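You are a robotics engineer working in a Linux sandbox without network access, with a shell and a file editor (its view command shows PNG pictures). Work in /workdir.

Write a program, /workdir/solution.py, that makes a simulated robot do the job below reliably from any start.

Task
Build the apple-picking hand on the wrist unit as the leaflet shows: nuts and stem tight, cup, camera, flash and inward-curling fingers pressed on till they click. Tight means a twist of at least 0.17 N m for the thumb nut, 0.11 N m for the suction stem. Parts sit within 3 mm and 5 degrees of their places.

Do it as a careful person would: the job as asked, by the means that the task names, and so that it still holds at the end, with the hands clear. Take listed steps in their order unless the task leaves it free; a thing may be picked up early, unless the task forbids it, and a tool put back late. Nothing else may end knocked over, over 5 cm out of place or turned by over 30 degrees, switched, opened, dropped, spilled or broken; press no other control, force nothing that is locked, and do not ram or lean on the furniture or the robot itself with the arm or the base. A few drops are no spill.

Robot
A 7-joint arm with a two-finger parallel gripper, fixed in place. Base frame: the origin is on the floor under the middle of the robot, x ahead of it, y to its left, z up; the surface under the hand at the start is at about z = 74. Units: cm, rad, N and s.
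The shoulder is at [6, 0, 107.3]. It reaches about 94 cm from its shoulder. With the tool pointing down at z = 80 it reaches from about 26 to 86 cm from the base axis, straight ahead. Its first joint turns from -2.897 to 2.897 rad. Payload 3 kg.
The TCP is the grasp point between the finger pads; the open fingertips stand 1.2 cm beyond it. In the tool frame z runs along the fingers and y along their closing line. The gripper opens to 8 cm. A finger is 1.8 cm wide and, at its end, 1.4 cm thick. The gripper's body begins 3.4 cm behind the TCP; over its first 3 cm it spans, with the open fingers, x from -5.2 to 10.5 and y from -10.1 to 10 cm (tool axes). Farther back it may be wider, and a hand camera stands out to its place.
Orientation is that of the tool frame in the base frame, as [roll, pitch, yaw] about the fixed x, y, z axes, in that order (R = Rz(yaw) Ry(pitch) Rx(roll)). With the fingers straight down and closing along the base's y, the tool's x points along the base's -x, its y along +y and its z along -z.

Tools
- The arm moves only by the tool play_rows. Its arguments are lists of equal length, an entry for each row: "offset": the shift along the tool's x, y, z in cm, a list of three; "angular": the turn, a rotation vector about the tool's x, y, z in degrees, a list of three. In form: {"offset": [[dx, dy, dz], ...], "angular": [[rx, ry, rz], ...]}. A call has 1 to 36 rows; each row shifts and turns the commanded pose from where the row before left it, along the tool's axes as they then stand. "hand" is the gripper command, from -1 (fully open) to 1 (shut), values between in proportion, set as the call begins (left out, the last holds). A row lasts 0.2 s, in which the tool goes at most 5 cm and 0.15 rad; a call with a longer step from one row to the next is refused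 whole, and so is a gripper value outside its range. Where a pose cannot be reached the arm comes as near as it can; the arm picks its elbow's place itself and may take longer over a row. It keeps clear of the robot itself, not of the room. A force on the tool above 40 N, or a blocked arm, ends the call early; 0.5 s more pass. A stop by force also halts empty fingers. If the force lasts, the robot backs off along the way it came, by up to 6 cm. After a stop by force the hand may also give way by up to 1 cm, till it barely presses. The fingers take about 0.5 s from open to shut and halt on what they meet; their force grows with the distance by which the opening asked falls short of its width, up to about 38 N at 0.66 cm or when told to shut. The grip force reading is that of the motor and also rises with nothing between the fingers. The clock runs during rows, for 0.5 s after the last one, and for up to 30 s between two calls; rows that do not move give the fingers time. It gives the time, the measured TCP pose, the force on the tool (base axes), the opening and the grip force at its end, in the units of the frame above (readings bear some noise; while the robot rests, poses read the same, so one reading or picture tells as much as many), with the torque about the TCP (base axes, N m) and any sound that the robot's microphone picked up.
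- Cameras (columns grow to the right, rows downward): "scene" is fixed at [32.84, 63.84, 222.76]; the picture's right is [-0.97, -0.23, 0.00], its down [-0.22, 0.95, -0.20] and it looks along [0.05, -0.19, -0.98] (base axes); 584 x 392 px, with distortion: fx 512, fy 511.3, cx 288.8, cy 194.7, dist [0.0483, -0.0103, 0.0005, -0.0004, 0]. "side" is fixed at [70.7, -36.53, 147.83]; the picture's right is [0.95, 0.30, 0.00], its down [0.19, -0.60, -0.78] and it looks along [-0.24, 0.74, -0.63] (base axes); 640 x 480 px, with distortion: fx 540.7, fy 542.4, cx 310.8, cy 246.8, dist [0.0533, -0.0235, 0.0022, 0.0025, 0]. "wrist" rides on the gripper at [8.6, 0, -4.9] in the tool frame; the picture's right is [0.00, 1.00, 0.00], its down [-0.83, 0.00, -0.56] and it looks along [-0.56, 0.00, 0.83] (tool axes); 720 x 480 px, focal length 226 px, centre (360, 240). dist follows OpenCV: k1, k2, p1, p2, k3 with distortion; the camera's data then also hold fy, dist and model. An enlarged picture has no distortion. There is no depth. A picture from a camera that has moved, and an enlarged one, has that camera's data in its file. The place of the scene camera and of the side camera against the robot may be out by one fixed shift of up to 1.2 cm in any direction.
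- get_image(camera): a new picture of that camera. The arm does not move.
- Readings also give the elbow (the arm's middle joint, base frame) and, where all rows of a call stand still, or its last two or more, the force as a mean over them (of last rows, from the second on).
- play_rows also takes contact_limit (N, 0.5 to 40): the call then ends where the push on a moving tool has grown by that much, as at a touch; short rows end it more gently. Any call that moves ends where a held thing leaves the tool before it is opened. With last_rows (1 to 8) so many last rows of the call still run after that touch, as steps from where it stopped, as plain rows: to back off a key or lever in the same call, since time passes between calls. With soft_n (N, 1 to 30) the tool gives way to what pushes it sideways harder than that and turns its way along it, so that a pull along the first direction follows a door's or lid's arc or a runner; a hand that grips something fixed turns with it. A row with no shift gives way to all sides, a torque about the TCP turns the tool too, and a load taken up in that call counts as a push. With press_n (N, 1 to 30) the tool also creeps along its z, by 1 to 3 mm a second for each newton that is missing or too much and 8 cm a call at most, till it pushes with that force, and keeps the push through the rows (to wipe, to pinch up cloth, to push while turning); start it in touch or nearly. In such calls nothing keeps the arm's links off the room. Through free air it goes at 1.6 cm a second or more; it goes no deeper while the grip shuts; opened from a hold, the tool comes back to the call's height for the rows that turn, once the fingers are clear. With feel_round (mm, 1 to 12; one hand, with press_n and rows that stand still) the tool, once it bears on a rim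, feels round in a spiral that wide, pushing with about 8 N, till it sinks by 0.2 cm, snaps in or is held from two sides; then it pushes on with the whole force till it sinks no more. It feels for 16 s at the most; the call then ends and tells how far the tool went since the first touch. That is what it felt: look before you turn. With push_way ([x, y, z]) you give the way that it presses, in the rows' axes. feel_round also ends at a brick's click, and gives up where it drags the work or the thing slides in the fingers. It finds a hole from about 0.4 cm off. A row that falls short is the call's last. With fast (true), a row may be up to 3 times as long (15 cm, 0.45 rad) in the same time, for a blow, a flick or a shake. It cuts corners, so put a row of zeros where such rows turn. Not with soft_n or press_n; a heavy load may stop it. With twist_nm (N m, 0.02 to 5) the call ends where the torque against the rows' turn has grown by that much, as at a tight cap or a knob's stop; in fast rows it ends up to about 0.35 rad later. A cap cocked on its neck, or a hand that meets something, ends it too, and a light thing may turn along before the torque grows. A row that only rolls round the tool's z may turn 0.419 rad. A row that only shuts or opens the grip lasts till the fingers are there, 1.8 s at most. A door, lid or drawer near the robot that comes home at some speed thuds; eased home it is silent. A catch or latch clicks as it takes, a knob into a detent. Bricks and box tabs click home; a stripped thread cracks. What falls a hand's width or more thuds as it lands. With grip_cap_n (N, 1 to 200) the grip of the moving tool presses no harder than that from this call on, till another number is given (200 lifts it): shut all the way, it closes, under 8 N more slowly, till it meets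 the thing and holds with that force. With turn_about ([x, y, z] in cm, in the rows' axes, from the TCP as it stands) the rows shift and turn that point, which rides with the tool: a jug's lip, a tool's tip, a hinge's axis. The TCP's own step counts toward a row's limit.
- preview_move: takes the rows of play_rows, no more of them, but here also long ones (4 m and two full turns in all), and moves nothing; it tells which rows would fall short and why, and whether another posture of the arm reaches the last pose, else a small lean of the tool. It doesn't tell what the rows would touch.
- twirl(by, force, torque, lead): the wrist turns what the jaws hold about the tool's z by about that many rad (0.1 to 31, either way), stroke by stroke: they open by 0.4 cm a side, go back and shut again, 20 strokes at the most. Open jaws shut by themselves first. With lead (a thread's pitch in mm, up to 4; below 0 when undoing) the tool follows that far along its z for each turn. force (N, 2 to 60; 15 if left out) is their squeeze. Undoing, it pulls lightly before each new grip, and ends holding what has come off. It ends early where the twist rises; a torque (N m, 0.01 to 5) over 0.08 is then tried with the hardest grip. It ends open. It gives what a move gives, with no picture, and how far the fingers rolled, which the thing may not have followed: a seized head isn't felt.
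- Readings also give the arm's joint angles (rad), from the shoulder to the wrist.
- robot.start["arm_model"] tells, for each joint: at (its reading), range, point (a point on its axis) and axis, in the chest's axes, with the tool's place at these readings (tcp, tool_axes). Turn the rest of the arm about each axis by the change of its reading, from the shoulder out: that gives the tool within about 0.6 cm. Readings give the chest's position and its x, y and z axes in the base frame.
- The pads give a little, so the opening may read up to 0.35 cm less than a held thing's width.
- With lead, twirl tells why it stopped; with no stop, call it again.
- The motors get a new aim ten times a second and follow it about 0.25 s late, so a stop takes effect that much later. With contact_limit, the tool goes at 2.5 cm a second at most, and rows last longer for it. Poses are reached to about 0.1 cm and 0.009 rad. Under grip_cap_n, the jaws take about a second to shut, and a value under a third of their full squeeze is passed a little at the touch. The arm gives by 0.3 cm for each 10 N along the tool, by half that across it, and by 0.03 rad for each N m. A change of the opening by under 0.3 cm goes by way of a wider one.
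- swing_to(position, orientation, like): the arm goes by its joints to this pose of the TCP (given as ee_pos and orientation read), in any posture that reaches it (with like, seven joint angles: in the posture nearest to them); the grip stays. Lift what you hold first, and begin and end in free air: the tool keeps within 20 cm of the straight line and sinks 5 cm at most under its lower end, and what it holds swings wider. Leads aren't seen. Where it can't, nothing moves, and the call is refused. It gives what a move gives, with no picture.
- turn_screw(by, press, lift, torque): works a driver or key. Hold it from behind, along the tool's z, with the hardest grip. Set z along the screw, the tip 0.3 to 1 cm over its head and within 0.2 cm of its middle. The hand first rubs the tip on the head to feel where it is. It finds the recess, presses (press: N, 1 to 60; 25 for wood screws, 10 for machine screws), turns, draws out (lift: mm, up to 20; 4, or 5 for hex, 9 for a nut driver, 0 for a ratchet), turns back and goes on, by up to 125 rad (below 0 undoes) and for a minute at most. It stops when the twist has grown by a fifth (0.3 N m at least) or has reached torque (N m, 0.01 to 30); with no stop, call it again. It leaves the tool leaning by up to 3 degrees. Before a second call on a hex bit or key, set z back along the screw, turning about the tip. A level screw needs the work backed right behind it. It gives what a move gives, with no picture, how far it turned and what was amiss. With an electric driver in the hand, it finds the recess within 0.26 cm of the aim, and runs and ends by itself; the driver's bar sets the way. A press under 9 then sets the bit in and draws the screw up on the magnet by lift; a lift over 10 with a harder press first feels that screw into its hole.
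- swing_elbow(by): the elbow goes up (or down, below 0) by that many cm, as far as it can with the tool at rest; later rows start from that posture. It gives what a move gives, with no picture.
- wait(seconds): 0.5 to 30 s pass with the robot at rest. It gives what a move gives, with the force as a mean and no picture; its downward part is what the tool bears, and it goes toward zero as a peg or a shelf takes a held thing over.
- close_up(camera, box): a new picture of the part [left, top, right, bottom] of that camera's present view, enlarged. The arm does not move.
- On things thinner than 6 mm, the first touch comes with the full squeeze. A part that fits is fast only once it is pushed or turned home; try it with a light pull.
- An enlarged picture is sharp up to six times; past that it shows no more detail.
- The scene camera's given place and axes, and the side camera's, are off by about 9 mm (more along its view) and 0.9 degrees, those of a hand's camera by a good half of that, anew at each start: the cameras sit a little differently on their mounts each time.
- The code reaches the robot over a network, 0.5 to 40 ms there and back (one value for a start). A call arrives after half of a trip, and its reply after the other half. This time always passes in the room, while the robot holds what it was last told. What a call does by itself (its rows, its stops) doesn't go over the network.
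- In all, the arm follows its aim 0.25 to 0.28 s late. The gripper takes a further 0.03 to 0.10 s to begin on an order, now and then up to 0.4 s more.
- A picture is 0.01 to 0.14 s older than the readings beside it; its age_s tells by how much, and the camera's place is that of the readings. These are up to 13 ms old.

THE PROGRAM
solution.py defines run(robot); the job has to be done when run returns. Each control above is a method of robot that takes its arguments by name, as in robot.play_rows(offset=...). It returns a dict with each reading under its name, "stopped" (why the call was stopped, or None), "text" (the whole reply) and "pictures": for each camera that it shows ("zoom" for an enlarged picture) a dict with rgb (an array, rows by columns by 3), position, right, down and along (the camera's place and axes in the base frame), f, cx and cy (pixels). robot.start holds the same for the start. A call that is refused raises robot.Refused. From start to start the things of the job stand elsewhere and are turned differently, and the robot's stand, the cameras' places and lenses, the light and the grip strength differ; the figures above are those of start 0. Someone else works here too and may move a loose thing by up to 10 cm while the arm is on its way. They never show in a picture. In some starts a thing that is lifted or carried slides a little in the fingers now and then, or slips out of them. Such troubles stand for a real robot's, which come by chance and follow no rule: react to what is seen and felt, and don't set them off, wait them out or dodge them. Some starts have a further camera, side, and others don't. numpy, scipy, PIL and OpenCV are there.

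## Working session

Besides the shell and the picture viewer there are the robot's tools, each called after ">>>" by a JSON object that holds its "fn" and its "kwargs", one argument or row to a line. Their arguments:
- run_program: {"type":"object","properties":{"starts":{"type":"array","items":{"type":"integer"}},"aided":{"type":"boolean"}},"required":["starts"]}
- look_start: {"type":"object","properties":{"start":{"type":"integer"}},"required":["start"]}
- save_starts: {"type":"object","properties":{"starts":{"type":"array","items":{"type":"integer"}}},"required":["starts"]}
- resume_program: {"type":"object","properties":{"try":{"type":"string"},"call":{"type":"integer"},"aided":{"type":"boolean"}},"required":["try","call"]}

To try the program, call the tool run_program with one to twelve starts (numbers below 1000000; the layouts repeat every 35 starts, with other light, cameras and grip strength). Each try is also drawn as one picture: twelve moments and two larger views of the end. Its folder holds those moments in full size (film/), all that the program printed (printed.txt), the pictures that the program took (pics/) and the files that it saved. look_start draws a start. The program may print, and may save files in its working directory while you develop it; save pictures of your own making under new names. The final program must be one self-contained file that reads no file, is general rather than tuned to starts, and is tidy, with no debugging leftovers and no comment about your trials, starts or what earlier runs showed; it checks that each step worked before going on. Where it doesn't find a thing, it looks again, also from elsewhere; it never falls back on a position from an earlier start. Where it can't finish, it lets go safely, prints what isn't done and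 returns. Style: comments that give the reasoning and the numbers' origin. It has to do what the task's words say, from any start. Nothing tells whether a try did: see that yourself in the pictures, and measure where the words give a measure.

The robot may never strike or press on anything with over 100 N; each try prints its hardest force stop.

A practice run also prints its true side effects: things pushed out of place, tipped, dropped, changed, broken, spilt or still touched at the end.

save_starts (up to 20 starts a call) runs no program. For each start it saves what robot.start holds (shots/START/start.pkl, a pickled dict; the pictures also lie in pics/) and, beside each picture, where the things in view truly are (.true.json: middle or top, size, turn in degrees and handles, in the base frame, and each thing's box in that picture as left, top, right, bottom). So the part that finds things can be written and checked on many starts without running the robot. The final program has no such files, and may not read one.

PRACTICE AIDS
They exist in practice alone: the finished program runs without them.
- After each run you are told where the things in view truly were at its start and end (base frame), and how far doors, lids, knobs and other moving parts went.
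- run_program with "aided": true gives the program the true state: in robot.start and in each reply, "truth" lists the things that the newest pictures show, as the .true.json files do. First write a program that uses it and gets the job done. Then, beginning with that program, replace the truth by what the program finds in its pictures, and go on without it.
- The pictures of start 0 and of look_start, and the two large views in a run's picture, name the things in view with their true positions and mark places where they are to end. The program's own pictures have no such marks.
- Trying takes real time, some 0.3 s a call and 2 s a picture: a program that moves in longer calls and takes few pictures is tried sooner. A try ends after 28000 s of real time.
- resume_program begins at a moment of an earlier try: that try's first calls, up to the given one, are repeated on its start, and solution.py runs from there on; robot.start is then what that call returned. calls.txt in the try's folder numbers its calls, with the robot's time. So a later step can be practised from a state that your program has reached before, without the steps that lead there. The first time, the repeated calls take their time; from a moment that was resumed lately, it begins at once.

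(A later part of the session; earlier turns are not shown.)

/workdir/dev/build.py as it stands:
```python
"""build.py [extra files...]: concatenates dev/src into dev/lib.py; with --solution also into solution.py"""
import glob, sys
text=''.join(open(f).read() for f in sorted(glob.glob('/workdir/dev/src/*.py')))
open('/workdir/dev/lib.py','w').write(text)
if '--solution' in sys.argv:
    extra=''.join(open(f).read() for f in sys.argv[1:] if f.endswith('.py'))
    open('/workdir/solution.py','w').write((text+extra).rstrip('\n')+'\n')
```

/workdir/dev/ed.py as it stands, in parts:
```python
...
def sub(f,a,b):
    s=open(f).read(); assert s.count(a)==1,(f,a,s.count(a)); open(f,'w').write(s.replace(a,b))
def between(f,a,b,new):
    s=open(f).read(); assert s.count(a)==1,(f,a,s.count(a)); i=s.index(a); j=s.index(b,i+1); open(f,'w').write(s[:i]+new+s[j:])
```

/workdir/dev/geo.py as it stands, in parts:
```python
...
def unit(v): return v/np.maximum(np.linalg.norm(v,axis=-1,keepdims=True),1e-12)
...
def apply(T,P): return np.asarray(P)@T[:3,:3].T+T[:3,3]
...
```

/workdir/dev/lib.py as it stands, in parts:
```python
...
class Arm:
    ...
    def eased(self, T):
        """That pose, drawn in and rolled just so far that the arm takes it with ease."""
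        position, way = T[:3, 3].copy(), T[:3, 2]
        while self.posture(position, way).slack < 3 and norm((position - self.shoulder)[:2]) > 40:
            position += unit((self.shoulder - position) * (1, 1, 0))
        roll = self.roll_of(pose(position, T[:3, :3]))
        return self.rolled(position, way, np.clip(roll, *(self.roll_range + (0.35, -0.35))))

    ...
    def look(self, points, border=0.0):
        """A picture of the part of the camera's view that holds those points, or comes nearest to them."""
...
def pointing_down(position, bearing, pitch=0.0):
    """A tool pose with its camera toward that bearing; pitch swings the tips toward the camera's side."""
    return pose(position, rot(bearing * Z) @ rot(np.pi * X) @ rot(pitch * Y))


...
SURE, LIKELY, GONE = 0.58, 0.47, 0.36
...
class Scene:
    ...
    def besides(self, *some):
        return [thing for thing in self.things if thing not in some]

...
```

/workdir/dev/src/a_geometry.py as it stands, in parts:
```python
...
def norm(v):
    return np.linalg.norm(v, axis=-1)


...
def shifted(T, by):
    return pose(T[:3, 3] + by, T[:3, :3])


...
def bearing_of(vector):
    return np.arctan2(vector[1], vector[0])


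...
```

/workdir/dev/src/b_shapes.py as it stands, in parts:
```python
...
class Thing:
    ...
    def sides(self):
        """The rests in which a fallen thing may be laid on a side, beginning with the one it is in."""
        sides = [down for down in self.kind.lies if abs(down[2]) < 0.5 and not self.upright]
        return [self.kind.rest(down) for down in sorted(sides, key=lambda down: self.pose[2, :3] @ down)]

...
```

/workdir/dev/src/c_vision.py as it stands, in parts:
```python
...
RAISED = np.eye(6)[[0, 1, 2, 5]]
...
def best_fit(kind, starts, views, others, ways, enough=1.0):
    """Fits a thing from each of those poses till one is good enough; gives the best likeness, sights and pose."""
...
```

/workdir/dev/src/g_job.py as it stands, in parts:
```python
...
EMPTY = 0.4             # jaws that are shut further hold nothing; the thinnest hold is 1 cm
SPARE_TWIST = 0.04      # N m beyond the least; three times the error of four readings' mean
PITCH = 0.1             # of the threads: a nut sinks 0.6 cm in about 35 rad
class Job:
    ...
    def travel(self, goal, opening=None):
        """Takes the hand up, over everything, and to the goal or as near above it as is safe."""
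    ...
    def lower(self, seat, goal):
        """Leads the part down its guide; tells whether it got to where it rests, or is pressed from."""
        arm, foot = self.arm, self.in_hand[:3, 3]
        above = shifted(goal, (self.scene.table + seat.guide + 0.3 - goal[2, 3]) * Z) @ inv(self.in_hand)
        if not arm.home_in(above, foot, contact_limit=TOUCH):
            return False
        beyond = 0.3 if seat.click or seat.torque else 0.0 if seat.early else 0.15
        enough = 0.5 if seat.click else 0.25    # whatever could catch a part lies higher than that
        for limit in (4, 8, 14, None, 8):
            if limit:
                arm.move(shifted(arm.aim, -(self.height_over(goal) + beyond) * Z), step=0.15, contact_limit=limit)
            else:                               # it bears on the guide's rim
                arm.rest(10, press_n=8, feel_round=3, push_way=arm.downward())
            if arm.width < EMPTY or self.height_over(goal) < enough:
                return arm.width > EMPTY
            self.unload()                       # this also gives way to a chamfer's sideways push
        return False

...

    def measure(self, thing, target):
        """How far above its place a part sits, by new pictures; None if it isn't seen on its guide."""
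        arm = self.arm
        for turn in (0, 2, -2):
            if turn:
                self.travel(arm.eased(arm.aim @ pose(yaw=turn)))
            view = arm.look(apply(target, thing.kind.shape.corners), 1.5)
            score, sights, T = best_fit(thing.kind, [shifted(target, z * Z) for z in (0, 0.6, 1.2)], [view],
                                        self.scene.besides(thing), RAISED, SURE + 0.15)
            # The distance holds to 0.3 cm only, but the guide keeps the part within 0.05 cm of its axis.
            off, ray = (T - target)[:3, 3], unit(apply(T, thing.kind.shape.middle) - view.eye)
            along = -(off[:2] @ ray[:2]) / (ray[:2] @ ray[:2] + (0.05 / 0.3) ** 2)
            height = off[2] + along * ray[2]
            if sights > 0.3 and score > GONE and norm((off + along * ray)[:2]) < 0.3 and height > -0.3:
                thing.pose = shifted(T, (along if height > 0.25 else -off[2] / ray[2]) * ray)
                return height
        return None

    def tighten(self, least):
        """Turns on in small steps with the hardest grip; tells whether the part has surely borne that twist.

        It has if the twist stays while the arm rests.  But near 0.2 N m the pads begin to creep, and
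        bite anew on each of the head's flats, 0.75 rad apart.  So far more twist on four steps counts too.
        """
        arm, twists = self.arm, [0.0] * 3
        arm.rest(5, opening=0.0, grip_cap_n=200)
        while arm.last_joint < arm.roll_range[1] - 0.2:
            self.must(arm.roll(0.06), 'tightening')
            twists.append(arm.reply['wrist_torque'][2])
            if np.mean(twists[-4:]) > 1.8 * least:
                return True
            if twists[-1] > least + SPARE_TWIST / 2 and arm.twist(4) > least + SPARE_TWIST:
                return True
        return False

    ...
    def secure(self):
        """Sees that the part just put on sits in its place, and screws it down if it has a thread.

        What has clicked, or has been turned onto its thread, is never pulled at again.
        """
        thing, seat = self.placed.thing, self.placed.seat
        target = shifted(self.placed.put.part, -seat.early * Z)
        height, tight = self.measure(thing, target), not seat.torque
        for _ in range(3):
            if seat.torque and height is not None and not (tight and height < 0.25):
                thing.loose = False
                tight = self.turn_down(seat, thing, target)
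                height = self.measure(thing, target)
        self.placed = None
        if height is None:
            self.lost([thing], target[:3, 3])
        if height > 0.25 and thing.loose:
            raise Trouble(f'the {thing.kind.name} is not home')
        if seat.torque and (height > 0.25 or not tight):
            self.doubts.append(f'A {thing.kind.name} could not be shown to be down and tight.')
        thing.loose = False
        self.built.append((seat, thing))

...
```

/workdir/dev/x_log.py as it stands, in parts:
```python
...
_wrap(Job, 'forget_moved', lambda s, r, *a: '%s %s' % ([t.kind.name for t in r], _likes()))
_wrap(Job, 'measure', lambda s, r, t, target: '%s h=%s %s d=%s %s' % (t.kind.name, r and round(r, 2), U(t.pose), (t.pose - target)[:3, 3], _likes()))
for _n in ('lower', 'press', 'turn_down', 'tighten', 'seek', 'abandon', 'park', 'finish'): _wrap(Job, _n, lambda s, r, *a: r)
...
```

```bash
cd /workdir && cat dev/src/f_plan.py
```

```text
# ---------------------------------------------------------------- planning

# The arm errs by 0.1 cm and the seeing by less; the body and the leaflet are modelled more roughly.
HAND_MARGINS, LEAFLET_MARGIN = np.repeat((0.18, 0.5), 4), 0.8   # for the jaws' and the body's solids
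PAD = (0.9, -0.65, 1.2)                                         # half width; from, to along the tool's z
LOWEST = np.concatenate(jaw_corners(2.0) + hand_corners())      # one of these comes nearest to the table
STEEPEST = 62 * DEG                                             # the tool's lean; more lays the wrist on the table
TALLEST = 11.0                                                  # a standing finger


@dataclass(eq=False)
class Seat:
    """A part's place on the unit.

    guide:  the height at which it meets what leads it there.
    early:  how far over its place it is let go, or stops on its thread.
    click:  whether it is pressed on.
    torque: for a screwed part, the least twist that counts as tight; grip is the TCP's height on it.
    """
    kind: Kind
    pose: np.ndarray
    guide: float
    early: float = 0.0
    click: bool = False
    torque: float = 0.0
    grip: float = 0.0


def seats():
    """The leaflet's steps 2 to 9, in the unit's frame."""
    def out(radius, bearing, z):
        return pose(radius * heading(bearing) + z * Z, yaw=bearing)

    # The gear slides its last 4 mm by itself, since the jaws can't follow between the channels.
    # The screwed parts are gripped so high that the turning jaws pass over their neighbours.
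    return ([Seat(GEAR, out(0, 0, DISC_TOP), 10.8, early=0.4)]
            + [Seat(KNUCKLE, out(3.8, a, DISC_TOP), 7.35) for a in CHANNELS]
            + [Seat(COVER, out(0, STUDS[0], 7.45), 10.8)]
            + [Seat(NUT, out(STUD_CIRCLE, a, 8.03), 9.45, early=0.6, torque=0.17, grip=2.85) for a in STUDS]
            + [Seat(STEM, out(0, 0, 9.65), 10.8, early=0.4, torque=0.11, grip=2.3),
               Seat(CUP, out(0, 0, 11.84), 12.8, click=True),
               Seat(CAMERA, out(-PEG_OUT, 0, BRACKET_TOP), 5.8, click=True),
               Seat(FLASH, out(PEG_OUT, 0, BRACKET_TOP), 5.8, click=True)]
            + [Seat(FINGER, out(4.6, a, 8.2), 9.6, click=True) for a in CHANNELS])


@dataclass(eq=False)
class Grasp:
    pose: np.ndarray        # of the tool, in the part's frame
    width: float
    cost: float = 0.0
    rough: bool = False     # whether the part may turn as the jaws close


def tools_round(kind, middle, line, way, pitches, backs):
    """Tool poses at a point of a part, pitched from a way about the closing line and drawn back.

    Each comes with the part's surface between the pads, in the tool's frame.
    """
    surface = np.r_[kind.shape.edge, kind.shape.face]
    for pitch, back in itertools.product(np.radians(pitches), backs):
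        z = rot(pitch * line) @ way
        T = pose(middle - back * z, np.c_[np.cross(line, z), line, z])
        p = apply(inv(T), surface)
        yield T, back, p[(np.abs(p[:, 0]) < PAD[0]) & (p[:, 2] > PAD[1]) & (p[:, 2] < PAD[2])]


@functools.cache
def grasps(kind):
    """All grasps at a kind's holds: from every side round the closing line, at several depths."""
    found = []
    for middle, line, width, cost in kind.holds:
        for y in (line, -line)[:2 if kind.fold else 1]:
            for T, back, p in tools_round(kind, middle, y, unit(y[2] * y - Z), range(0, 360, 15), np.arange(6) * 0.3):
                touched = [p[side * p[:, 1] > width / 2 - 0.07] for side in (1, -1)]
                if min(map(len, touched)) < 3 or np.abs(p[:, 1]).max() > width / 2 + 0.2:
                    continue
                # A firm grasp touches along some length, and not just with the pads' very ends.
                span = min(norm(np.ptp(t[:, ::2], axis=0)) for t in touched)
                depth = min(PAD[2] - t[:, 2].min() for t in touched)
                if span > 0.55 and depth > 0.4:
                    weak = 1.5 * max(0, 1.2 - span) + 2 * max(0, 1.1 - depth)
                    found.append(Grasp(T, width, cost + 0.3 * back + weak))
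    return found


def rough_grasps(thing):
    """Grasps with level jaws from all round, that take a part however it lies.

    They are the worse the less the pads meet it face to face, and the less they reach over it.
    A long part swivels into line with the pads, and would slide out if taken aslant near an end.
    """
    kind, found, down = thing.kind, [], -thing.pose[2, :3]
    first = unit(np.cross(down, np.eye(3)[np.argmin(np.abs(down))]))            # square to one of its sides
    lines = [rot(a * DEG * down) @ first for a in range(0, 360, 15)]
    middles = [hold[0] for hold in kind.holds] if kind.shape.radius > 4 else [kind.shape.centre]
    pitches = (0, 12, -12, 24, -24, 38, -38, 55, -55)
    for middle, y in itertools.product(np.unique(middles, axis=0), lines):
        for T, _, p in tools_round(kind, middle, y, down, pitches, (0.3, 0.8, 1.3, 1.8)):
            if len(p) > 20:
                low, high = p[:, 1].min(), p[:, 1].max()
                a, b = p[p[:, 1] < low + 0.15], p[p[:, 1] > high - 0.15]
                askew = norm((a.mean(0) - b.mean(0))[::2]) / (high - low)
                breadth = min(np.ptp(touched @ T[:3, :3].T @ np.cross(y, down)) for touched in (a, b))
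                depth = PAD[2] - max(a[:, 2].min(), b[:, 2].min())
                risk = high - low + norm(np.cross(middle - kind.shape.centre, down))
                if askew < 0.8 and depth > 0.4 and 0.8 < risk < 7:
                    cost = 3 * askew + 2.5 / max(breadth, 0.3) + 3 * max(0, 1.1 - depth) + 0.5 * risk
                    found.append(Grasp(T @ pose((low + high) / 2 * Y), high - low, cost, rough=True))
    return found


def tips(kind, rest, line):
    """The poses, tipped about a line, in which a part may be let go and will drop into that rest.

    Its weight must still be rising 10 degrees farther on.  Each pose is given in the
    frame of the resting part, with a cost that grows with the angle and the fall.
    """
    found = [(pose(), 0.0)]
    for step in (10 * DEG, -10 * DEG):
        poses = [kind.set_down(rest[:3, :3] @ rot(k * step * line)) for k in range(9)]
        heights = [apply(T, kind.shape.centre)[2] for T in poses]
        for k in itertools.takewhile(lambda k: heights[k - 1] < heights[k] < heights[k + 1], range(1, 8)):
            found.append((inv(poses[0]) @ poses[k], 0.7 * k + 2 * (heights[k] - heights[0])))
    return found


@functools.cache
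def hand_skin(opening):
    return Shape([(corners, ANY) for corners in jaw_corners(opening) + hand_corners()], step=0.5).skin


@functools.lru_cache(2000)
def swept_hand(narrowest, widest, sweep):
    """The space that the hand takes with its jaws between two openings, moving by sweep in its own axes."""
    solids = [np.r_[a, b] for a, b in zip(jaw_corners(narrowest), jaw_corners(widest))] + hand_corners()
    return Solids([np.r_[corners, corners + sweep] for corners in solids])


def legs(way):
    """Start and run of each leg of a way out, which leads through its offsets and then straight up."""
    corners = [np.zeros(3), *way, way[-1] + 15 * Z]
    return [(a, b - a) for a, b in zip(corners, corners[1:])]


def link_balls(T, posture):
    """Balls (middles, radii) that cover the wrist and the forearm, whose end bulges 13 cm to the left."""
    ends = [apply(T, -15 * Z), posture.hub, apply(T, -26 * Z), (posture.hub + posture.wrist) / 2]
    forearm = [posture.wrist + (posture.elbow - posture.wrist) * t for t in (0, 0.15, 0.3, 0.45, 0.6)]
    bulge = [middle + 7.5 * posture.zero[:, 1] for middle in forearm[:3]]
    return np.array(ends + forearm + bulge), np.array([5.5, 6, 6, 6.5] + [7.5] * 5 + [6] * 3)


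def lean_of(tools):
    """How far tool poses are from pointing straight down."""
    return np.arccos(np.clip(-tools[..., 2, 2], -1, 1))


def lean_cost(lean):
    return 3 * lean + 0.7 * (lean > 0.1)


class Obstacles:
    """The skins of some things near a place, and the table."""

    def __init__(self, things, near, table=-np.inf):
        points = np.concatenate([np.c_[thing.skin, np.full(len(thing.skin), LEAFLET_MARGIN * (thing.kind is LEAFLET))]
                                 for thing in things] + [np.zeros((0, 4))])
        close = norm((points[:, :3] - near)[:, :2]) < 24
        self.points, self.margins = points[close, :3], points[close, 3]
        self.coarse = points[thinned(points[:, :3], 2.0), :3]
        self.table = table

    def _gap(self, solids, T, margins=0.0, enough=-np.inf):
        """The least distance of the points from those solids.  A sample is tried first for one under enough."""
        lowest = apply(T, solids.corners)[:, 2].min()
        for stride in (23, 1):
            i = stride * np.flatnonzero(self.points[::stride, 2] > lowest - 1)
            p = apply(inv(T), self.points[i])
            near = ((p > solids.corners.min(0) - 1.5) & (p < solids.corners.max(0) + 1.5)).all(1)
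            gap = (solids.distances(p[near]) - margins - self.margins[i[near], None]).min(initial=1.0)
            if gap < enough:
                break
        return gap

    def hand_gap(self, T, narrowest, widest, way):
        """The room that is left round the hand on that way out, beyond its margins."""
        hand = swept_hand(narrowest, widest, (0, 0, 0))
        gap = min(apply(T, hull.points)[:, 2].min() - self.table - margin
                  for hull, margin in zip(hand.hulls, HAND_MARGINS))
        for start, run in legs(way):
            if gap > 0:
                hand = swept_hand(narrowest, widest, tuple(np.round(run @ T[:3, :3], 1)))
                gap = min(gap, self._gap(hand, shifted(T, start), HAND_MARGINS, enough=0))
        return gap

    def lets_out(self, thing, way):
        """Whether a part gets out that way, coming no nearer to anything than it is."""
        shape, T = thing.kind.shape, thing.pose
        least = min(0.15, self._gap(shape, T) - 0.08)
        if least < -0.35 and thing.upright:     # a peg sticks in it, and that leads straight up
            return len(way) == 1
        return all(self._gap(Solids([np.r_[hull.points, hull.points + run @ T[:3, :3]] for hull in shape.hulls]),
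                             shifted(T, start)) > least for start, run in legs(way))

    def links_clear(self, T, posture):
        middles, radii = link_balls(T, posture)
        high = self.coarse[self.coarse[:, 2] > (middles[:, 2] - radii).min() - 1]
        return (middles[:, 2] - radii > self.table + 0.5).all() and (norm(high[:, None] - middles) > radii + 1).all()

    def hides(self, point, eye):
        to_eye, p = eye - point, self.points - point
        share = np.clip(p @ to_eye / (to_eye @ to_eye), 0, 1)
        return (norm(p - share[:, None] * to_eye) < 0.4).any()


@dataclass
class End:
    """The hand at one end of a transfer, the part in it and at rest, and the open and laden hand's ways out."""
    pose: np.ndarray
    part: np.ndarray
    opening: float
    way_open: list
    way_laden: list
    cost: float
    rest: np.ndarray = None


@dataclass
class Transfer:
    thing: Thing
    grasp: Grasp
    pick: End
    put: End
    seat: Seat = None       # None where the part is only set down elsewhere


@dataclass
class Drag:
    """The shut jaws, in that pose, bear on a part's top and draw it along the run."""
    thing: Thing
    pose: np.ndarray
    run: np.ndarray


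@dataclass
class Site:
    """Where a part is picked or put: its poses that serve alike, what is round it, its own ways out.

    The hand may lean up to lean there.  On the table the part may be let go a little tipped.
    """
    kind: Kind
    poses: np.ndarray
    around: Obstacles
    ways: list
    lean: float
    picking: bool
    tipping: bool = False
    known_tips: dict = field(default_factory=dict)

    def stances(self, grasp):
        """For each pose and tip that the lean allows: the cost, the part at rest and the part in the hand."""
        line = tuple(grasp.pose[:3, 1])
        if line not in self.known_tips:
            self.known_tips[line] = tips(self.kind, self.poses[0], np.array(line)) if self.tipping else [(pose(), 0)]
        found = []
        for tip, cost in self.known_tips[line]:
            parts = self.poses @ tip
            leans = lean_of(parts @ grasp.pose)
            found += [(cost + lean_cost(leans[k]), self.poses[k], parts[k]) for k in np.flatnonzero(leans < self.lean)]
        return found


class Planner:
    """Chooses grasps and ways that keep the hand, the wrist and the part off everything else."""

    def __init__(self, scene, arm):
        self.scene, self.arm = scene, arm
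        self.shunned = []   # tool poses that have gone wrong

    def _end(self, site, part, T, grasp):
        """The hand at T on the part in that pose, if there is room for it."""
        around, back = site.around, -T[:3, 2]
        ways = [[4 * Z]] if back[2] > 0.99 else [[4 * back], [4 * Z], [4 * unit(back * (1, 1, 0))]]
        laden = next((way for way in site.ways if around.hand_gap(T, grasp.width, grasp.width, way) > 0), None)
        if laden is None or not around.links_clear(T, self.arm.posture(T[:3, 3], T[:3, 2])):
            return None
        thing = Thing(site.kind, part)
        itself = Obstacles([thing], thing.place)
        cost = (len(laden) > 1) + (site.picking and around.hides(thing.middle, apply(T, (8.6, 0, -9))))
        best = None
        for spare, way in itertools.product((1.6, 0.8), ways):
            opening = min(grasp.width + spare, 8.0)
            gap = around.hand_gap(T, opening, opening, way)
            end = End(T, part, opening, way, laden, cost + 3 * max(0, 0.4 - gap) + 0.5 * (site.picking and spare < 1))
            if gap > 0 and (not best or end.cost < best.cost - 0.1) and itself.hand_gap(T, opening, opening, way) > 0:
                best = end
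        return best

    def _best_end(self, site, grasp, bound):
        """The cheapest end for a grasp at a site, if one is cheaper than the bound."""
        options = []
        for cost, rest, part in site.stances(grasp):
            T = part @ grasp.pose
            if cost < bound and (LOWEST @ T[2, :3]).min() + T[2, 3] > self.scene.table:
                failures = sum(d < 1.5 and a < 0.5 for d, a in (apart(T, bad) for bad in self.shunned))
                options.append((cost + self.arm.strain(T) + (0, 3, np.inf)[min(failures, 2)], rest, part))
        best = None
        for cost, rest, part in sorted(options, key=lambda option: option[0]):
            if cost > bound - 0.3 * bool(best):
                break
            end = self._end(site, part, part @ grasp.pose, grasp)
            if end and cost + end.cost < bound:
                best, end.cost, end.rest = end, cost + end.cost, rest
                bound = end.cost
        return best

    def transfer(self, thing, goals, seat=None, lean=STEEPEST, ignoring=(), held=None, rough=False):
        """The cheapest way to bring a thing to one of those poses, or None.  Held is a grasp in use."""
        scene, kind, up = self.scene, thing.kind, [4 * Z]
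        goal, at_pick = Thing(kind, goals[0]), scene.besides(thing, *ignoring)
        at_put = at_pick if seat else scene.besides(thing)
        # On the unit the part is meant to touch what is built; only loose things hinder it there.
        if not Obstacles([t for t in at_put if t.loose or not seat], goal.place).lets_out(goal, up):
            return None
        put_site = Site(kind, goals, Obstacles(at_put, goal.place, scene.table), [up], lean, False, not (seat or rough))
        pick_site = Site(kind, thing.pose @ kind.twins()[:1 if rough else None],
                         Obstacles(at_pick, thing.place, scene.table), [up], STEEPEST, True)
        if not held and not pick_site.around.lets_out(thing, up):   # first out sideways from under a bracket
            outward = bearing_of(thing.place - scene.unit.place)
            slides = [[0.3 * Z, 0.3 * Z + 4 * heading(outward + a * DEG)] for a in (0, 30, -30, 60, -60, 90, -90)]
            pick_site.ways = [way for way in slides if pick_site.around.lets_out(thing, way)][:3]

        ranked = []
        for grasp in [held] if held else rough_grasps(thing) if rough else grasps(kind):
            least_pick = 0 if held else min((cost for cost, *_ in pick_site.stances(grasp)), default=np.inf)
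            least_put = min((cost for cost, *_ in put_site.stances(grasp)), default=np.inf)
            ranked.append((grasp.cost + least_pick + least_put, least_put, grasp))
        best, bound, patience = None, 35.0, 8
        for least, least_put, grasp in sorted(ranked, key=lambda entry: entry[0]):
            patience -= bool(best)
            if least > bound - 0.3 or patience < 0:
                break
            pick = None if held else self._best_end(pick_site, grasp, bound - grasp.cost - least_put)
            spent = grasp.cost + (pick.cost if pick else 0)
            put = (held or pick) and self._best_end(put_site, grasp, bound - spent)
            if put:
                best, bound = Transfer(thing, grasp, pick, put, seat), spent + put.cost
        return best

    def _comfort(self, thing, spots):
        """How far spots are from other things and from the table's edge, less what they lack of easy reach."""
        points = np.concatenate([other.skin[::8, :2] for other in self.scene.besides(thing)])
        room = np.minimum([norm(points - spot[:2]).min(initial=20) for spot in spots], 1.5 * self.scene.inland(spots))
        return room - 2 * np.maximum(0, np.abs(norm((spots - self.arm.shoulder)[:, :2]) - 55) - 15)

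    def free_spots(self, thing):
        """A few spots of bare table, as roomy and as near to this thing as may be; new ones if its own has failed."""
        spots = grid(self.scene.unit.place, 55, 2.0)
        spots = spots[(self.scene.inland(spots) > 8) & (norm(spots - thing.place) > 12 * (thing.parked > 1))]
        worth = self._comfort(thing, spots) - 0.1 * norm(spots - thing.place)
        chosen = []
        for _ in range(3):
            chosen.append(spots[np.argmax(worth)])
            worth[norm(spots - chosen[-1]) < 10] = -np.inf
        return chosen

    def _has_room(self, T, around, opening):
        """Whether the hand takes that pose with ease and gets out of it upward."""
        return (self.arm.strain(T) < 2.5 and around.links_clear(T, self.arm.posture(T[:3, 3], T[:3, 2]))
                and around.hand_gap(T, opening, opening, [Z]) > 0)

    def parking(self, thing, rests, **terms):
        """A transfer that sets a thing down on a free spot, in the first of those attitudes that can be had.

        A part is stood up by a hand that leans over its top end, camera first; a lying one is pointed to suit.
        """
        for rest, spot in itertools.product(rests, self.free_spots(thing)):
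            goals = pose(spot) @ yaws(24) @ thing.kind.set_down(rest[:3, :3])
            if abs(rest[2, 2]) < 0.8:
                around = Obstacles(self.scene.besides(thing), spot)
                tops = [spot + Z + thing.kind.shape.radius * T[:3, 2] * (1, 1, 0) for T in goals]
                goals = goals[[self._has_room(pointing_down(top, bearing_of(top - spot), -30 * DEG), around, 4.0)
                               for top in tops]]
            plan = len(goals) and self.transfer(thing, goals, **terms)
            if plan:
                return plan
        return None

    def drag(self, thing):
        """A way to draw a part that the jaws can't get round toward more room or easier reach; or None."""
        scene, skin = self.scene, thing.skin
        around = Obstacles(scene.besides(thing), thing.place, scene.table)
        top = skin[np.argmax(skin[:, 2] - 0.7 * norm((skin - skin.mean(0))[:, :2]))]
        runs = 6 * yaws(16)[:, :3, 0]
        runs = [run for run in runs[np.argsort(-self._comfort(thing, top + runs))[:7]]
                if around.lets_out(thing, [0.3 * Z, 0.3 * Z + run])]
        for pitch, run, bearing in itertools.product((0, 20, -20, 40, -40), runs[:3], range(0, 360, 15)):
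            T = pointing_down(top, bearing * DEG, pitch * DEG) @ pose((PAD[0] * np.sign(pitch), 0, -PAD[2]))
            if self._has_room(T, around, 0) and all(around.hand_gap(at, 0, 0, [run]) > 0 for at in (T, shifted(T, Z))):
                return Drag(thing, T, run)
        return None

    def _hinders(self, other, plan):
        """Whether the hand or the part would meet that other thing in a transfer."""
        for end in (plan.pick, plan.put):
            alone, T = Obstacles([other], end.pose[:3, 3]), end.pose
            if not (alone.links_clear(T, self.arm.posture(T[:3, 3], T[:3, 2]))
                    and alone.hand_gap(T, end.opening, end.opening, end.way_open) > 0
                    and alone.hand_gap(T, plan.grasp.width, plan.grasp.width, end.way_laden) > 0
                    and alone.lets_out(Thing(plan.thing.kind, end.part), end.way_laden)):
                return True
        return False

    def _first_of(self, attempts, waiting):
        """The first attempt's transfer that can be had; or one that takes away a loose part which bars it."""
        loose = [thing for thing in self.scene.besides(*waiting) if thing.loose and thing.parked < 2]
        for attempt in attempts:
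            plan = attempt(ignoring=())
            bold = attempt(ignoring=loose) if plan is None and loose and len(waiting) < 3 else None
            if bold:                            # it may do to take away the tall ones
                bold = attempt(ignoring=[thing for thing in loose if thing.kind is FINGER]) or bold
                for thing in loose:
                    if plan is None and self._hinders(thing, bold):
                        plan = self._clearing(thing, waiting)
            if plan:
                return plan
        return None

    def _clearing(self, thing, waiting):
        return self._first_of([functools.partial(self.parking, thing, [pose()] + thing.sides()),
                               functools.partial(self.parking, thing, [thing.pose], rough=True)], waiting + [thing])

    def next_move(self, thing, seat, target):
        """The next move toward seating that thing: the seating itself, or a move that prepares it."""
        if seat.torque:                         # the hand must be free to turn all round the thread
            tools = [pointing_down(apply(target, seat.grip * Z), a) for a in np.arange(24) * TURN / 24]
            for other in self.scene.besides(thing):
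                alone = Obstacles([other], target[:3, 3])
                if other.loose and min(alone.hand_gap(T, 2.0, 4.0, [Z]) for T in tools) < 0:
                    return self._clearing(other, [thing])
        seating = functools.partial(self.transfer, thing, shifted(target, seat.early * Z) @ thing.kind.twins(), seat)
        parking = functools.partial(self.parking, thing)
        # A part that can't go on as it is gripped is stood up on a free spot first.  One that can't
        # be stood up from where it is, is laid on its side there, or at least brought there somehow.
        attempts = [functools.partial(seating, 32 * DEG),
                    functools.partial(parking, [] if thing.parked and thing.upright else [pose()]),
                    seating,
                    functools.partial(parking, thing.sides()),
                    functools.partial(parking, [] if thing.parked else [thing.pose], rough=True)]
        return self._first_of(attempts, [thing]) or (None if thing.parked else self.drag(thing))

    def safe_heights(self, path, opening, held=None, in_hand=None):
        """For each pose of a path, a height of the TCP at which all passes 1.5 cm over everything."""
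        scene, cell, half = self.scene, 0.5, 200
        origin = scene.unit.place[:2] - half * cell

        def cells(points):
            return tuple(np.clip((points[:, :2] - origin) / cell, 0, 2 * half - 1).astype(int).T)

        # The floor of this map lies over any part, since one may have been moved unseen,
        # and a part that is lost may have come to stand on any other.
        tops = np.full((2 * half, 2 * half), scene.table + TALLEST, np.float32)
        lost = max([kind.shape.corners[:, 2].max() for kind in scene.missing() if kind in PARTS], default=0)
        for thing in scene.besides(held):
            np.maximum.at(tops, cells(thing.skin), thing.skin[:, 2] + lost * (thing.kind in PARTS))
        tops = cv2.dilate(tops, cv2.getStructuringElement(cv2.MORPH_ELLIPSE, (11, 11))) + 1.5
        carried = np.r_[hand_skin(round(opening * 2) / 2), apply(in_hand, held.kind.shape.skin) if held else [Z]]
        underside = np.r_[lathe((0.9, -0.45), (0.5, -0.9), n=12), [-Z]]
        heights = []
        for T in path:
            middles, radii = link_balls(T, self.arm.posture(T[:3, 3], T[:3, 2]))
            points = np.r_[apply(T, carried), (middles[:, None] + radii[:, None, None] * underside).reshape(-1, 3)]
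            heights.append(T[2, 3] + (tops[cells(points)] - points[:, 2]).max())
        return np.array(heights)
```

```bash
cd /workdir/dev && cat ed.py && cat > e2.py <<'E'
from ed import *
between(G, '    def measure(self, thing, target):', '    def tighten(', '''    def measure(self, thing, target, expected=0.0):
        """How far above its place a part sits, by new pictures; None if it isn't seen on its guide.

        One picture may err by 0.3 cm, so an unexpected height is checked from other sides.
        """
        arm, heights = self.arm, []
        for turn in (0, 2, -2):
            if turn:
                self.travel(arm.eased(pointing_down(arm.aim[:3, 3], bearing_of(arm.aim[:3, 0]) + turn)))
            view = arm.look(apply(target, thing.kind.shape.corners), 1.5)
            score, sights, T = best_fit(thing.kind, [shifted(target, z * Z) for z in (0, 0.6, 1.2)], [view],
                                        self.scene.besides(thing), RAISED, SURE + 0.15)
            # The error lies along the line of sight, and the guide keeps the part within 0.05 cm of its axis.
            off, ray = (T - target)[:3, 3], unit(apply(T, thing.kind.shape.middle) - view.eye)
            off -= ray * (off[:2] @ ray[:2]) / (ray[:2] @ ray[:2] + (0.05 / 0.3) ** 2)
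            if sights > 0.3 and score > GONE and norm(off[:2]) < 0.3 and off[2] > -0.4:
                heights.append(off[2])
                height = np.mean(heights)
                thing.pose = shifted(T, ray * ((target - T)[2, 3] + height * (height > HOME)) / ray[2])
                if abs(height - expected) < HOME:
                    break
        return np.mean(heights) if heights else None

''')
sub(G, "height, tight = self.measure(thing, target), not seat.torque", "height, tight = self.measure(thing, target, seat.early), not seat.torque")
sub(G, "not (tight and height < 0.25):", "not (tight and height < HOME):")
sub(G, "if height > 0.25 and thing.loose:", "if height > HOME and thing.loose:")
sub(G, """        if seat.torque and (height > 0.25 or not tight):
            self.doubts.append(f'A {thing.kind.name} could not be shown to be down and tight.')""",
"""        if height > HOME or not tight:
            self.doubts.append(f'A {thing.kind.name} could not be shown to be down and fast.')""")
sub(G, "enough = 0.5 if seat.click else 0.25    # whatever", "enough = 0.5 if seat.click else HOME    # whatever")
sub(G, "SPARE_TWIST = 0.04 ", "HOME = 0.25             # how far over its place a part may seem to be; the task allows 0.3 cm\nSPARE_TWIST = 0.04 ")
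E
python3 e2.py && cd .. && grep -n "def tighten" -B3 dev/src/g_job.py && export OMP_NUM_THREADS=1 OPENBLAS_NUM_THREADS=1 && python3 dev/build.py --solution && python3 dev/lint.py; awk 'length>120{print FILENAME": "FNR": "length}' dev/src/*.py; sed -i 's/lambda s, r, t, target: /lambda s, r, t, target, *a: /' dev/x_log.py
```

```text
A,B,C,D,E,P,G=['/workdir/dev/src/'+n+'.py' for n in 'a_geometry b_shapes c_vision d_arm e_scene f_plan g_job'.split()]
def sub(f,a,b):
    s=open(f).read(); assert s.count(a)==1,(f,a,s.count(a)); open(f,'w').write(s.replace(a,b))
def between(f,a,b,new):
    s=open(f).read(); assert s.count(a)==1,(f,a,s.count(a)); i=s.index(a); j=s.index(b,i+1); open(f,'w').write(s[:i]+new+s[j:])
395-                    break
396-        return np.mean(heights) if heights else None
397-
398:    def tighten(self, least):
never read: ['_']
rot_onto unused  undefined  shadows {'a'}
lathe unused  undefined  shadows {'a'}
_sample_edges unused  undefined  shadows {'a'}
turned unused  undefined  shadows {'a'}
finger_shape unused  undefined  shadows {'a'}
crossings unused  undefined  shadows {'a'}
sample unused  undefined  shadows {'a', 'y'}
paced unused  undefined  shadows {'a'}
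_rows unused  undefined  shadows {'a'}
at unused  undefined  shadows {'y'}
find_leaflet unused  undefined  shadows {'a'}
seats unused  undefined  shadows {'a'}
grasps unused  undefined  shadows {'y'}
rough_grasps unused  undefined  shadows {'a', 'y', 'hold'}
swept_hand unused  undefined  shadows {'a'}
legs unused  undefined  shadows {'a'}
hand_gap unused  undefined  shadows {'run'}
lets_out unused  undefined  shadows {'run'}
_best_end unused  undefined  shadows {'a'}
transfer unused  undefined  shadows {'a'}
drag unused  undefined  shadows {'run'}
next_move unused  undefined  shadows {'a'}
slides unused  undefined  shadows {'y'}
long: [] lines 2248
```

```bash
cd /workdir && cat dev/lint.py | head -30; cp solution.py bak/clean_1315.py; python3 dev/build.py --solution dev/x_log.py
```

```text
import ast,collections,builtins
src=open('/workdir/solution.py').read(); t=ast.parse(src); use=collections.Counter()
for n in ast.walk(t):
    if isinstance(n,ast.Name) and isinstance(n.ctx,ast.Load): use[n.id]+=1
    if isinstance(n,ast.Attribute) and isinstance(n.ctx,ast.Load): use[n.attr]+=1
defs=set()
for n in ast.walk(t):
    if isinstance(n,(ast.FunctionDef,ast.ClassDef)): defs.add(n.name)
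    if isinstance(n,ast.Attribute) and isinstance(n.ctx,ast.Store): defs.add(n.attr)
    if isinstance(n,ast.Name) and isinstance(n.ctx,ast.Store): defs.add(n.id)
    if isinstance(n,ast.alias): defs.add(n.asname or n.name)
print('never read:',sorted(d for d in defs if not use[d]))
top={x.id for n in t.body if isinstance(n,ast.Assign) for x in ast.walk(n) if isinstance(x,ast.Name) and isinstance(x.ctx,ast.Store)}|{n.name for n in t.body if isinstance(n,(ast.FunctionDef,ast.ClassDef))}|{a.asname or a.name for n in t.body if isinstance(n,(ast.Import,ast.ImportFrom)) for a in n.names}
def fn(f):
    st={n.id for n in ast.walk(f) if isinstance(n,ast.Name) and isinstance(n.ctx,ast.Store)}|{a.arg for a in ast.walk(f) if isinstance(a,ast.arg)}|{n.name for n in ast.walk(f) if isinstance(n,(ast.FunctionDef,ast.ExceptHandler)) and n is not f}
    ld={n.id for n in ast.walk(f) if isinstance(n,ast.Name) and isinstance(n.ctx,ast.Load)}
    u=st-ld-{'_','self',None}; m=ld-st-top-set(dir(builtins)); sh=st&top
    if u or m or sh: print(f.name,'unused',u or '','undefined',m or '','shadows',sh or '')
for n in t.body:
    if isinstance(n,ast.FunctionDef): fn(n)
    if isinstance(n,ast.ClassDef):
        for f in n.body:
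            if isinstance(f,ast.FunctionDef): fn(f)
print('long:',[i+1 for i,l in enumerate(src.split('\n')) if len(l)>120], 'lines',src.count('\n'))
```

>>> {"fn": "run_program", "kwargs": {
  "starts": [35,36,37,41,45,46]
}}

```text
start 35: the program ran to its end; ended at 1038 s after 692 calls; force stops 0; side effects: none; picture: runs/023_start35/film.png
truly, at the start (base frame, cm): drive gear middle [26.1, 38.5, 74.8], turned 39.0 degrees; knuckle block middle [28.6, 31.1, 75.9], turned 41.0 degrees; knuckle block middle [37.2, 57.7, 75.9], turned -95.0 degrees; knuckle block middle [20.4, 46.1, 75.9], turned -158.0 degrees; three-armed cover middle [27.4, 67.7, 75.1], turned -146.0 degrees; thumb nut middle [32.8, 50.7, 75.2], turned -135.0 degrees; thumb nut middle [85.8, 22.4, 75.2], turned -144.0 degrees; thumb nut middle [44.7, 25.0, 75.2], turned 26.0 degrees; suction stem middle [53.0, 51.3, 75.6], turned -21.0 degrees; suction cup middle [11.0, 70.5, 75.4], turned -45.0 degrees; fruit camera middle [26.6, 48.6, 75.6], turned 4.0 degrees; flash head middle [53.2, 35.5, 75.6], turned 58.0 degrees; curved finger middle [46.9, 30.1, 79.4], turned -153.0 degrees; curved finger middle [73.0, 13.1, 79.4], turned 80.0 degrees; curved finger middle [58.9, 50.1, 79.4], turned -46.0 degrees
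truly, at the end (base frame, cm): drive gear middle [44.6, 44.6, 80.6], turned 8.0 degrees; knuckle block middle [40.9, 45.6, 81.7], turned 165.0 degrees; knuckle block middle [47.2, 47.3, 81.7], turned 45.0 degrees; knuckle block middle [45.5, 40.9, 81.7], turned -75.0 degrees; three-armed cover middle [44.2, 45.6, 82.5], turned -165.0 degrees; thumb nut middle [49.2, 43.3, 83.3], turned -61.0 degrees; thumb nut middle [41.2, 41.2, 83.3], turned -14.0 degrees; thumb nut middle [43.3, 49.2, 83.3], turned 66.0 degrees; suction stem middle [44.5, 44.5, 85.3], turned -71.0 degrees; suction cup middle [44.5, 44.5, 87.4], turned -91.0 degrees; fruit camera middle [37.7, 51.4, 80.3], turned 135.0 degrees; flash head middle [51.4, 37.7, 80.2], turned 89.0 degrees; curved finger middle [40.1, 45.8, 87.6], turned 165.0 degrees; curved finger middle [45.7, 40.1, 87.6], turned -76.0 degrees; curved finger middle [47.8, 47.9, 87.6], turned 43.0 degrees
The hand is built.
robot 1038 s, real 907 s, cpu 48 s, 692 calls, 107 pictures

start 36: the program ran to its end; ended at 956 s after 631 calls; force stops 0; side effects: none; picture: runs/023_start36/film.png
truly, at the start (base frame, cm): drive gear middle [57.9, 35.5, 74.8], turned 52.0 degrees; knuckle block middle [22.2, 43.9, 75.9], turned -46.0 degrees; knuckle block middle [6.9, 57.1, 75.9], turned -146.0 degrees; knuckle block middle [31.6, 26.4, 75.9], turned 167.0 degrees; three-armed cover middle [31.4, 70.8, 75.1], turned -17.0 degrees; thumb nut middle [54.8, 42.0, 75.2], turned 37.0 degrees; thumb nut middle [53.1, 23.5, 75.2], turned 47.0 degrees; thumb nut middle [60.8, -0.8, 75.2], turned 62.0 degrees; suction stem middle [24.8, 59.0, 75.6], turned 109.0 degrees; suction cup middle [10.8, 42.0, 75.4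], turned -90.0 degrees; fruit camera middle [75.8, 5.4, 75.6], turned -1.0 degrees; flash head middle [62.5, 21.4, 75.6], turned 9.0 degrees; curved finger middle [67.1, 38.0, 79.4], turned 153.0 degrees; curved finger middle [43.3, 20.5, 79.4], turned 27.0 degrees; curved finger middle [53.5, 18.0, 79.4], turned 61.0 degrees; peg board middle [70.0, 24.0, 75.1], turned -45.0 degrees
truly, at the end (base frame, cm): drive gear middle [44.5, 37.4, 80.6], turned 97.0 degrees; knuckle block middle [40.8, 38.5, 81.7], turned 165.0 degrees; knuckle block middle [45.5, 33.8, 81.7], turned -75.0 degrees; knuckle block middle [47.1, 40.0, 81.7], turned 45.0 degrees; three-armed cover middle [43.7, 36.5, 82.5], turned -45.0 degrees; thumb nut middle [49.2, 36.2, 83.3], turned -98.0 degrees; thumb nut middle [43.3, 42.1, 83.3], turned 44.0 degrees; thumb nut middle [41.2, 34.1, 83.3], turned 72.0 degrees; suction stem middle [44.6, 37.5, 85.3], turned 65.0 degrees; suction cup middle [44.6, 37.5, 87.4], turned -135.0 degrees; fruit camera middle [37.7, 44.3, 80.3], turned -45.0 degrees; flash head middle [51.4, 30.6, 80.2], turned 54.0 degrees; curved finger middle [45.8, 33.0, 87.6], turned -77.0 degrees; curved finger middle [47.7, 40.5, 87.6], turned 45.0 degrees; curved finger middle [40.1, 38.7, 87.6], turned 165.0 degrees
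The hand is built.
robot 956 s, real 794 s, cpu 39 s, 631 calls, 100 pictures

start 37: the program ran to its end; ended at 1132 s after 726 calls; force stops 0; side effects: none; picture: runs/023_start37/film.png
truly, at the start (base frame, cm): drive gear middle [46.5, 19.7, 74.8], turned 116.0 degrees; knuckle block middle [34.1, 47.5, 75.9], turned -14.0 degrees; knuckle block middle [38.6, 54.5, 75.9], turned -93.0 degrees; knuckle block middle [41.8, 75.8, 75.9], turned -90.0 degrees; three-armed cover middle [26.3, 71.9, 75.1], turned -131.0 degrees; thumb nut middle [66.6, 4.3, 75.2], turned 41.0 degrees; thumb nut middle [73.2, 37.6, 75.2], turned -124.0 degrees; thumb nut middle [82.9, 30.7, 75.2], turned 108.0 degrees; suction stem middle [59.1, 50.0, 75.6], turned -81.0 degrees; suction cup middle [17.1, 53.7, 75.4], turned -13.0 degrees; fruit camera middle [67.1, 43.3, 75.6], turned -96.0 degrees; flash head middle [60.7, 29.5, 75.6], turned 35.0 degrees; curved finger middle [61.3, 45.7, 75.0], turned 116.0 degrees; curved finger middle [71.5, 10.8, 79.4], turned 63.0 degrees; curved finger middle [46.0, 30.6, 79.4], turned -36.0 degrees
truly, at the end (base frame, cm): drive gear middle [48.1, 41.0, 80.6], turned 117.0 degrees; knuckle block middle [50.6, 43.6, 81.7], turned 45.0 degrees; knuckle block middle [44.4, 42.0, 81.7], turned 165.0 degrees; knuckle block middle [49.1, 37.3, 81.7], turned -74.0 degrees; three-armed cover middle [47.7, 42.1, 82.5], turned -165.0 degrees; thumb nut middle [44.7, 37.6, 83.3], turned 54.0 degrees; thumb nut middle [52.7, 39.8, 83.3], turned -115.0 degrees; thumb nut middle [46.9, 45.6, 83.3], turned 142.0 degrees; suction stem middle [48.1, 41.0, 85.3], turned -72.0 degrees; suction cup middle [48.1, 41.0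, 87.4], turned -42.0 degrees; fruit camera middle [41.2, 47.9, 80.3], turned 135.0 degrees; flash head middle [54.9, 34.1, 80.2], turned 79.0 degrees; curved finger middle [51.2, 44.1, 87.6], turned 45.0 degrees; curved finger middle [49.3, 36.5, 87.6], turned -73.0 degrees; curved finger middle [43.6, 42.2, 87.6], turned 165.0 degrees
knuckle block: stopped while rising: stopped in row 4: the held thing left the tool; the commanded pose is now the measured one
The hand is built.
robot 1132 s, real 968 s, cpu 66 s, 726 calls, 124 pictures

start 41: the program ran to its end; ended at 1073 s after 702 calls; force stops 0; side effects: none; picture: runs/023_start41/film.png
truly, at the start (base frame, cm): drive gear middle [27.6, 43.1, 74.8], turned -87.0 degrees; knuckle block middle [54.6, 50.6, 75.9], turned -114.0 degrees; knuckle block middle [25.2, 53.6, 75.9], turned -5.0 degrees; knuckle block middle [42.7, 58.4, 75.9], turned -19.0 degrees; three-armed cover middle [34.1, 67.1, 75.1], turned 178.0 degrees; thumb nut middle [54.5, 41.0, 75.2], turned -153.0 degrees; thumb nut middle [55.9, 34.1, 75.2], turned 87.0 degrees; thumb nut middle [27.3, 28.0, 75.2], turned 78.0 degrees; suction stem middle [24.9, 70.8, 75.6], turned -44.0 degrees; suction cup middle [31.1, 48.9, 75.4], turned 75.0 degrees; fruit camera middle [38.6, 3.2, 75.6], turned 164.0 degrees; flash head middle [47.0, 28.7, 75.6], turned 53.0 degrees; curved finger middle [54.8, 29.5, 79.4], turned -92.0 degrees; curved finger middle [46.5, 16.8, 75.0], turned -95.0 degrees; curved finger middle [44.7, 22.0, 79.4], turned -37.0 degrees; peg board middle [56.5, 16.5, 75.1], turned -96.0 degrees
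truly, at the end (base frame, cm): drive gear middle [43.0, 45.0, 80.6], turned -57.0 degrees; knuckle block middle [46.9, 45.0, 81.7], turned 0.0 degrees; knuckle block middle [41.0, 41.7, 81.7], turned -120.0 degrees; knuckle block middle [41.2, 48.3, 81.7], turned 120.0 degrees; three-armed cover middle [43.6, 46.0, 82.5], turned 150.0 degrees; thumb nut middle [45.4, 40.8, 83.3], turned 110.0 degrees; thumb nut middle [45.4, 49.2, 83.3], turned 126.0 degrees; thumb nut middle [38.2, 45.0, 83.3], turned 114.0 degrees; suction stem middle [43.0, 45.0, 85.3], turned -71.0 degrees; suction cup middle [43.0, 45.0, 87.4], turned 45.0 degrees; fruit camera middle [43.0, 54.7, 80.3], turned -90.0 degrees; flash head middle [43.0, 35.3, 80.2], turned 114.0 degrees; curved finger middle [47.7, 45.0, 87.6], turned 1.0 degrees; curved finger middle [40.6, 41.0, 87.6], turned -120.0 degrees; curved finger middle [40.8, 49.0, 87.6], turned 120.0 degrees
The hand is built.
robot 1073 s, real 907 s, cpu 56 s, 702 calls, 115 pictures

start 45: the program ran to its end; ended at 2343 s after 2041 calls; force stops 0; side effects: none; picture: runs/023_start45/film.png
truly, at the start (base frame, cm): drive gear middle [76.1, -18.0, 74.8], turned 50.0 degrees; knuckle block middle [60.9, -29.4, 75.9], turned -77.0 degrees; knuckle block middle [52.1, 18.0, 75.9], turned -104.0 degrees; knuckle block middle [76.7, -0.4, 75.9], turned -48.0 degrees; three-armed cover middle [75.7, 27.0, 75.1], turned -23.0 degrees; thumb nut middle [44.7, -10.5, 75.2], turned 159.0 degrees; thumb nut middle [64.1, -23.1, 75.2], turned -155.0 degrees; thumb nut middle [64.4, -40.9, 75.2], turned -134.0 degrees; suction stem middle [49.5, 24.9, 75.6], turned 118.0 degrees; suction cup middle [50.6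, 10.7, 75.4], turned -176.0 degrees; fruit camera middle [54.4, -32.8, 75.6], turned 26.0 degrees; flash head middle [47.2, -26.0, 75.6], turned 94.0 degrees; curved finger middle [52.7, -45.2, 79.4], turned 28.0 degrees; curved finger middle [80.9, -44.1, 79.4], turned -112.0 degrees; curved finger middle [63.6, -49.4, 79.4], turned 129.0 degrees
truly, at the end (base frame, cm): drive gear middle [63.0, -10.0, 80.6], turned 65.0 degrees; knuckle block middle [66.8, -10.0, 81.7], turned 0.0 degrees; knuckle block middle [61.2, -6.8, 81.7], turned 120.0 degrees; knuckle block middle [61.0, -13.3, 81.7], turned -120.0 degrees; three-armed cover middle [61.7, -10.1, 82.5], turned -89.0 degrees; thumb nut middle [65.4, -5.8, 83.3], turned 131.0 degrees; thumb nut middle [65.4, -14.2, 83.3], turned 145.0 degrees; thumb nut middle [58.2, -10.0, 83.3], turned 167.0 degrees; suction stem middle [63.0, -10.0, 85.3], turned 74.0 degrees; suction cup middle [63.0, -10.0, 87.4], turned 154.0 degrees; fruit camera middle [63.0, -0.3, 80.3], turned -88.0 degrees; flash head middle [63.0, -19.7, 80.2], turned 139.0 degrees; curved finger middle [67.6, -10.0, 87.6], turned 1.0 degrees; curved finger middle [60.8, -6.1, 87.6], turned 120.0 degrees; curved finger middle [60.6, -14.0, 87.6], turned -122.0 degrees
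knuckle block: the knuckle block is not home
knuckle block: the knuckle block is not seen in the fingers
The hand is built.
A thumb nut could not be shown to be down and fast.
A thumb nut could not be shown to be down and fast.
A thumb nut could not be shown to be down and fast.
robot 2343 s, real 2343 s, cpu 49 s, 2041 calls, 131 pictures

start 46: the program ran to its end; ended at 1130 s after 732 calls; force stops 0; side effects: none; picture: runs/023_start46/film.png
truly, at the start (base frame, cm): drive gear middle [33.5, 47.4, 74.8], turned -117.0 degrees; knuckle block middle [61.4, 37.5, 75.9], turned 171.0 degrees; knuckle block middle [59.2, 45.7, 75.9], turned -15.0 degrees; knuckle block middle [52.7, 49.1, 75.9], turned 33.0 degrees; three-armed cover middle [44.4, 56.1, 75.1], turned 160.0 degrees; thumb nut middle [48.9, 7.6, 75.2], turned 95.0 degrees; thumb nut middle [81.3, 21.7, 75.2], turned -40.0 degrees; thumb nut middle [52.3, 20.8, 75.2], turned 29.0 degrees; suction stem middle [25.7, 44.0, 75.6], turned -153.0 degrees; suction cup middle [38.3, 68.5, 75.4], turned 81.0 degrees; fruit camera middle [65.1, 12.8, 75.6], turned -12.0 degrees; flash head middle [53.6, 1.9, 75.6], turned -107.0 degrees; curved finger middle [74.7, 32.4, 75.4], turned 38.0 degrees; curved finger middle [69.9, 7.9, 79.4], turned 13.0 degrees; curved finger middle [66.4, 39.5, 79.4], turned 147.0 degrees
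truly, at the end (base frame, cm): drive gear middle [48.1, 34.0, 80.6], turned -150.0 degrees; knuckle block middle [50.8, 36.7, 81.7], turned 45.0 degrees; knuckle block middle [49.1, 30.5, 81.7], turned -75.0 degrees; knuckle block middle [44.4, 34.9, 81.7], turned 165.0 degrees; three-armed cover middle [49.3, 33.6, 82.5], turned 75.0 degrees; thumb nut middle [46.8, 38.6, 83.3], turned 87.0 degrees; thumb nut middle [44.7, 30.5, 83.3], turned -47.0 degrees; thumb nut middle [52.7, 32.7, 83.3], turned 24.0 degrees; suction stem middle [48.1, 33.9, 85.3], turned 135.0 degrees; suction cup middle [48.1, 33.9, 87.4], turned 65.0 degrees; fruit camera middle [41.2, 40.8, 80.3], turned -45.0 degrees; flash head middle [54.9, 27.1, 80.2], turned -47.0 degrees; curved finger middle [43.6, 35.1, 87.6], turned 165.0 degrees; curved finger middle [49.3, 29.7, 87.6], turned -74.0 degrees; curved finger middle [51.4, 37.3, 87.6], turned 45.0 degrees; peg board middle [71.6, 21.9, 75.1], turned -47.0 degrees
The hand is built.
robot 1130 s, real 978 s, cpu 58 s, 732 calls, 120 pictures
```

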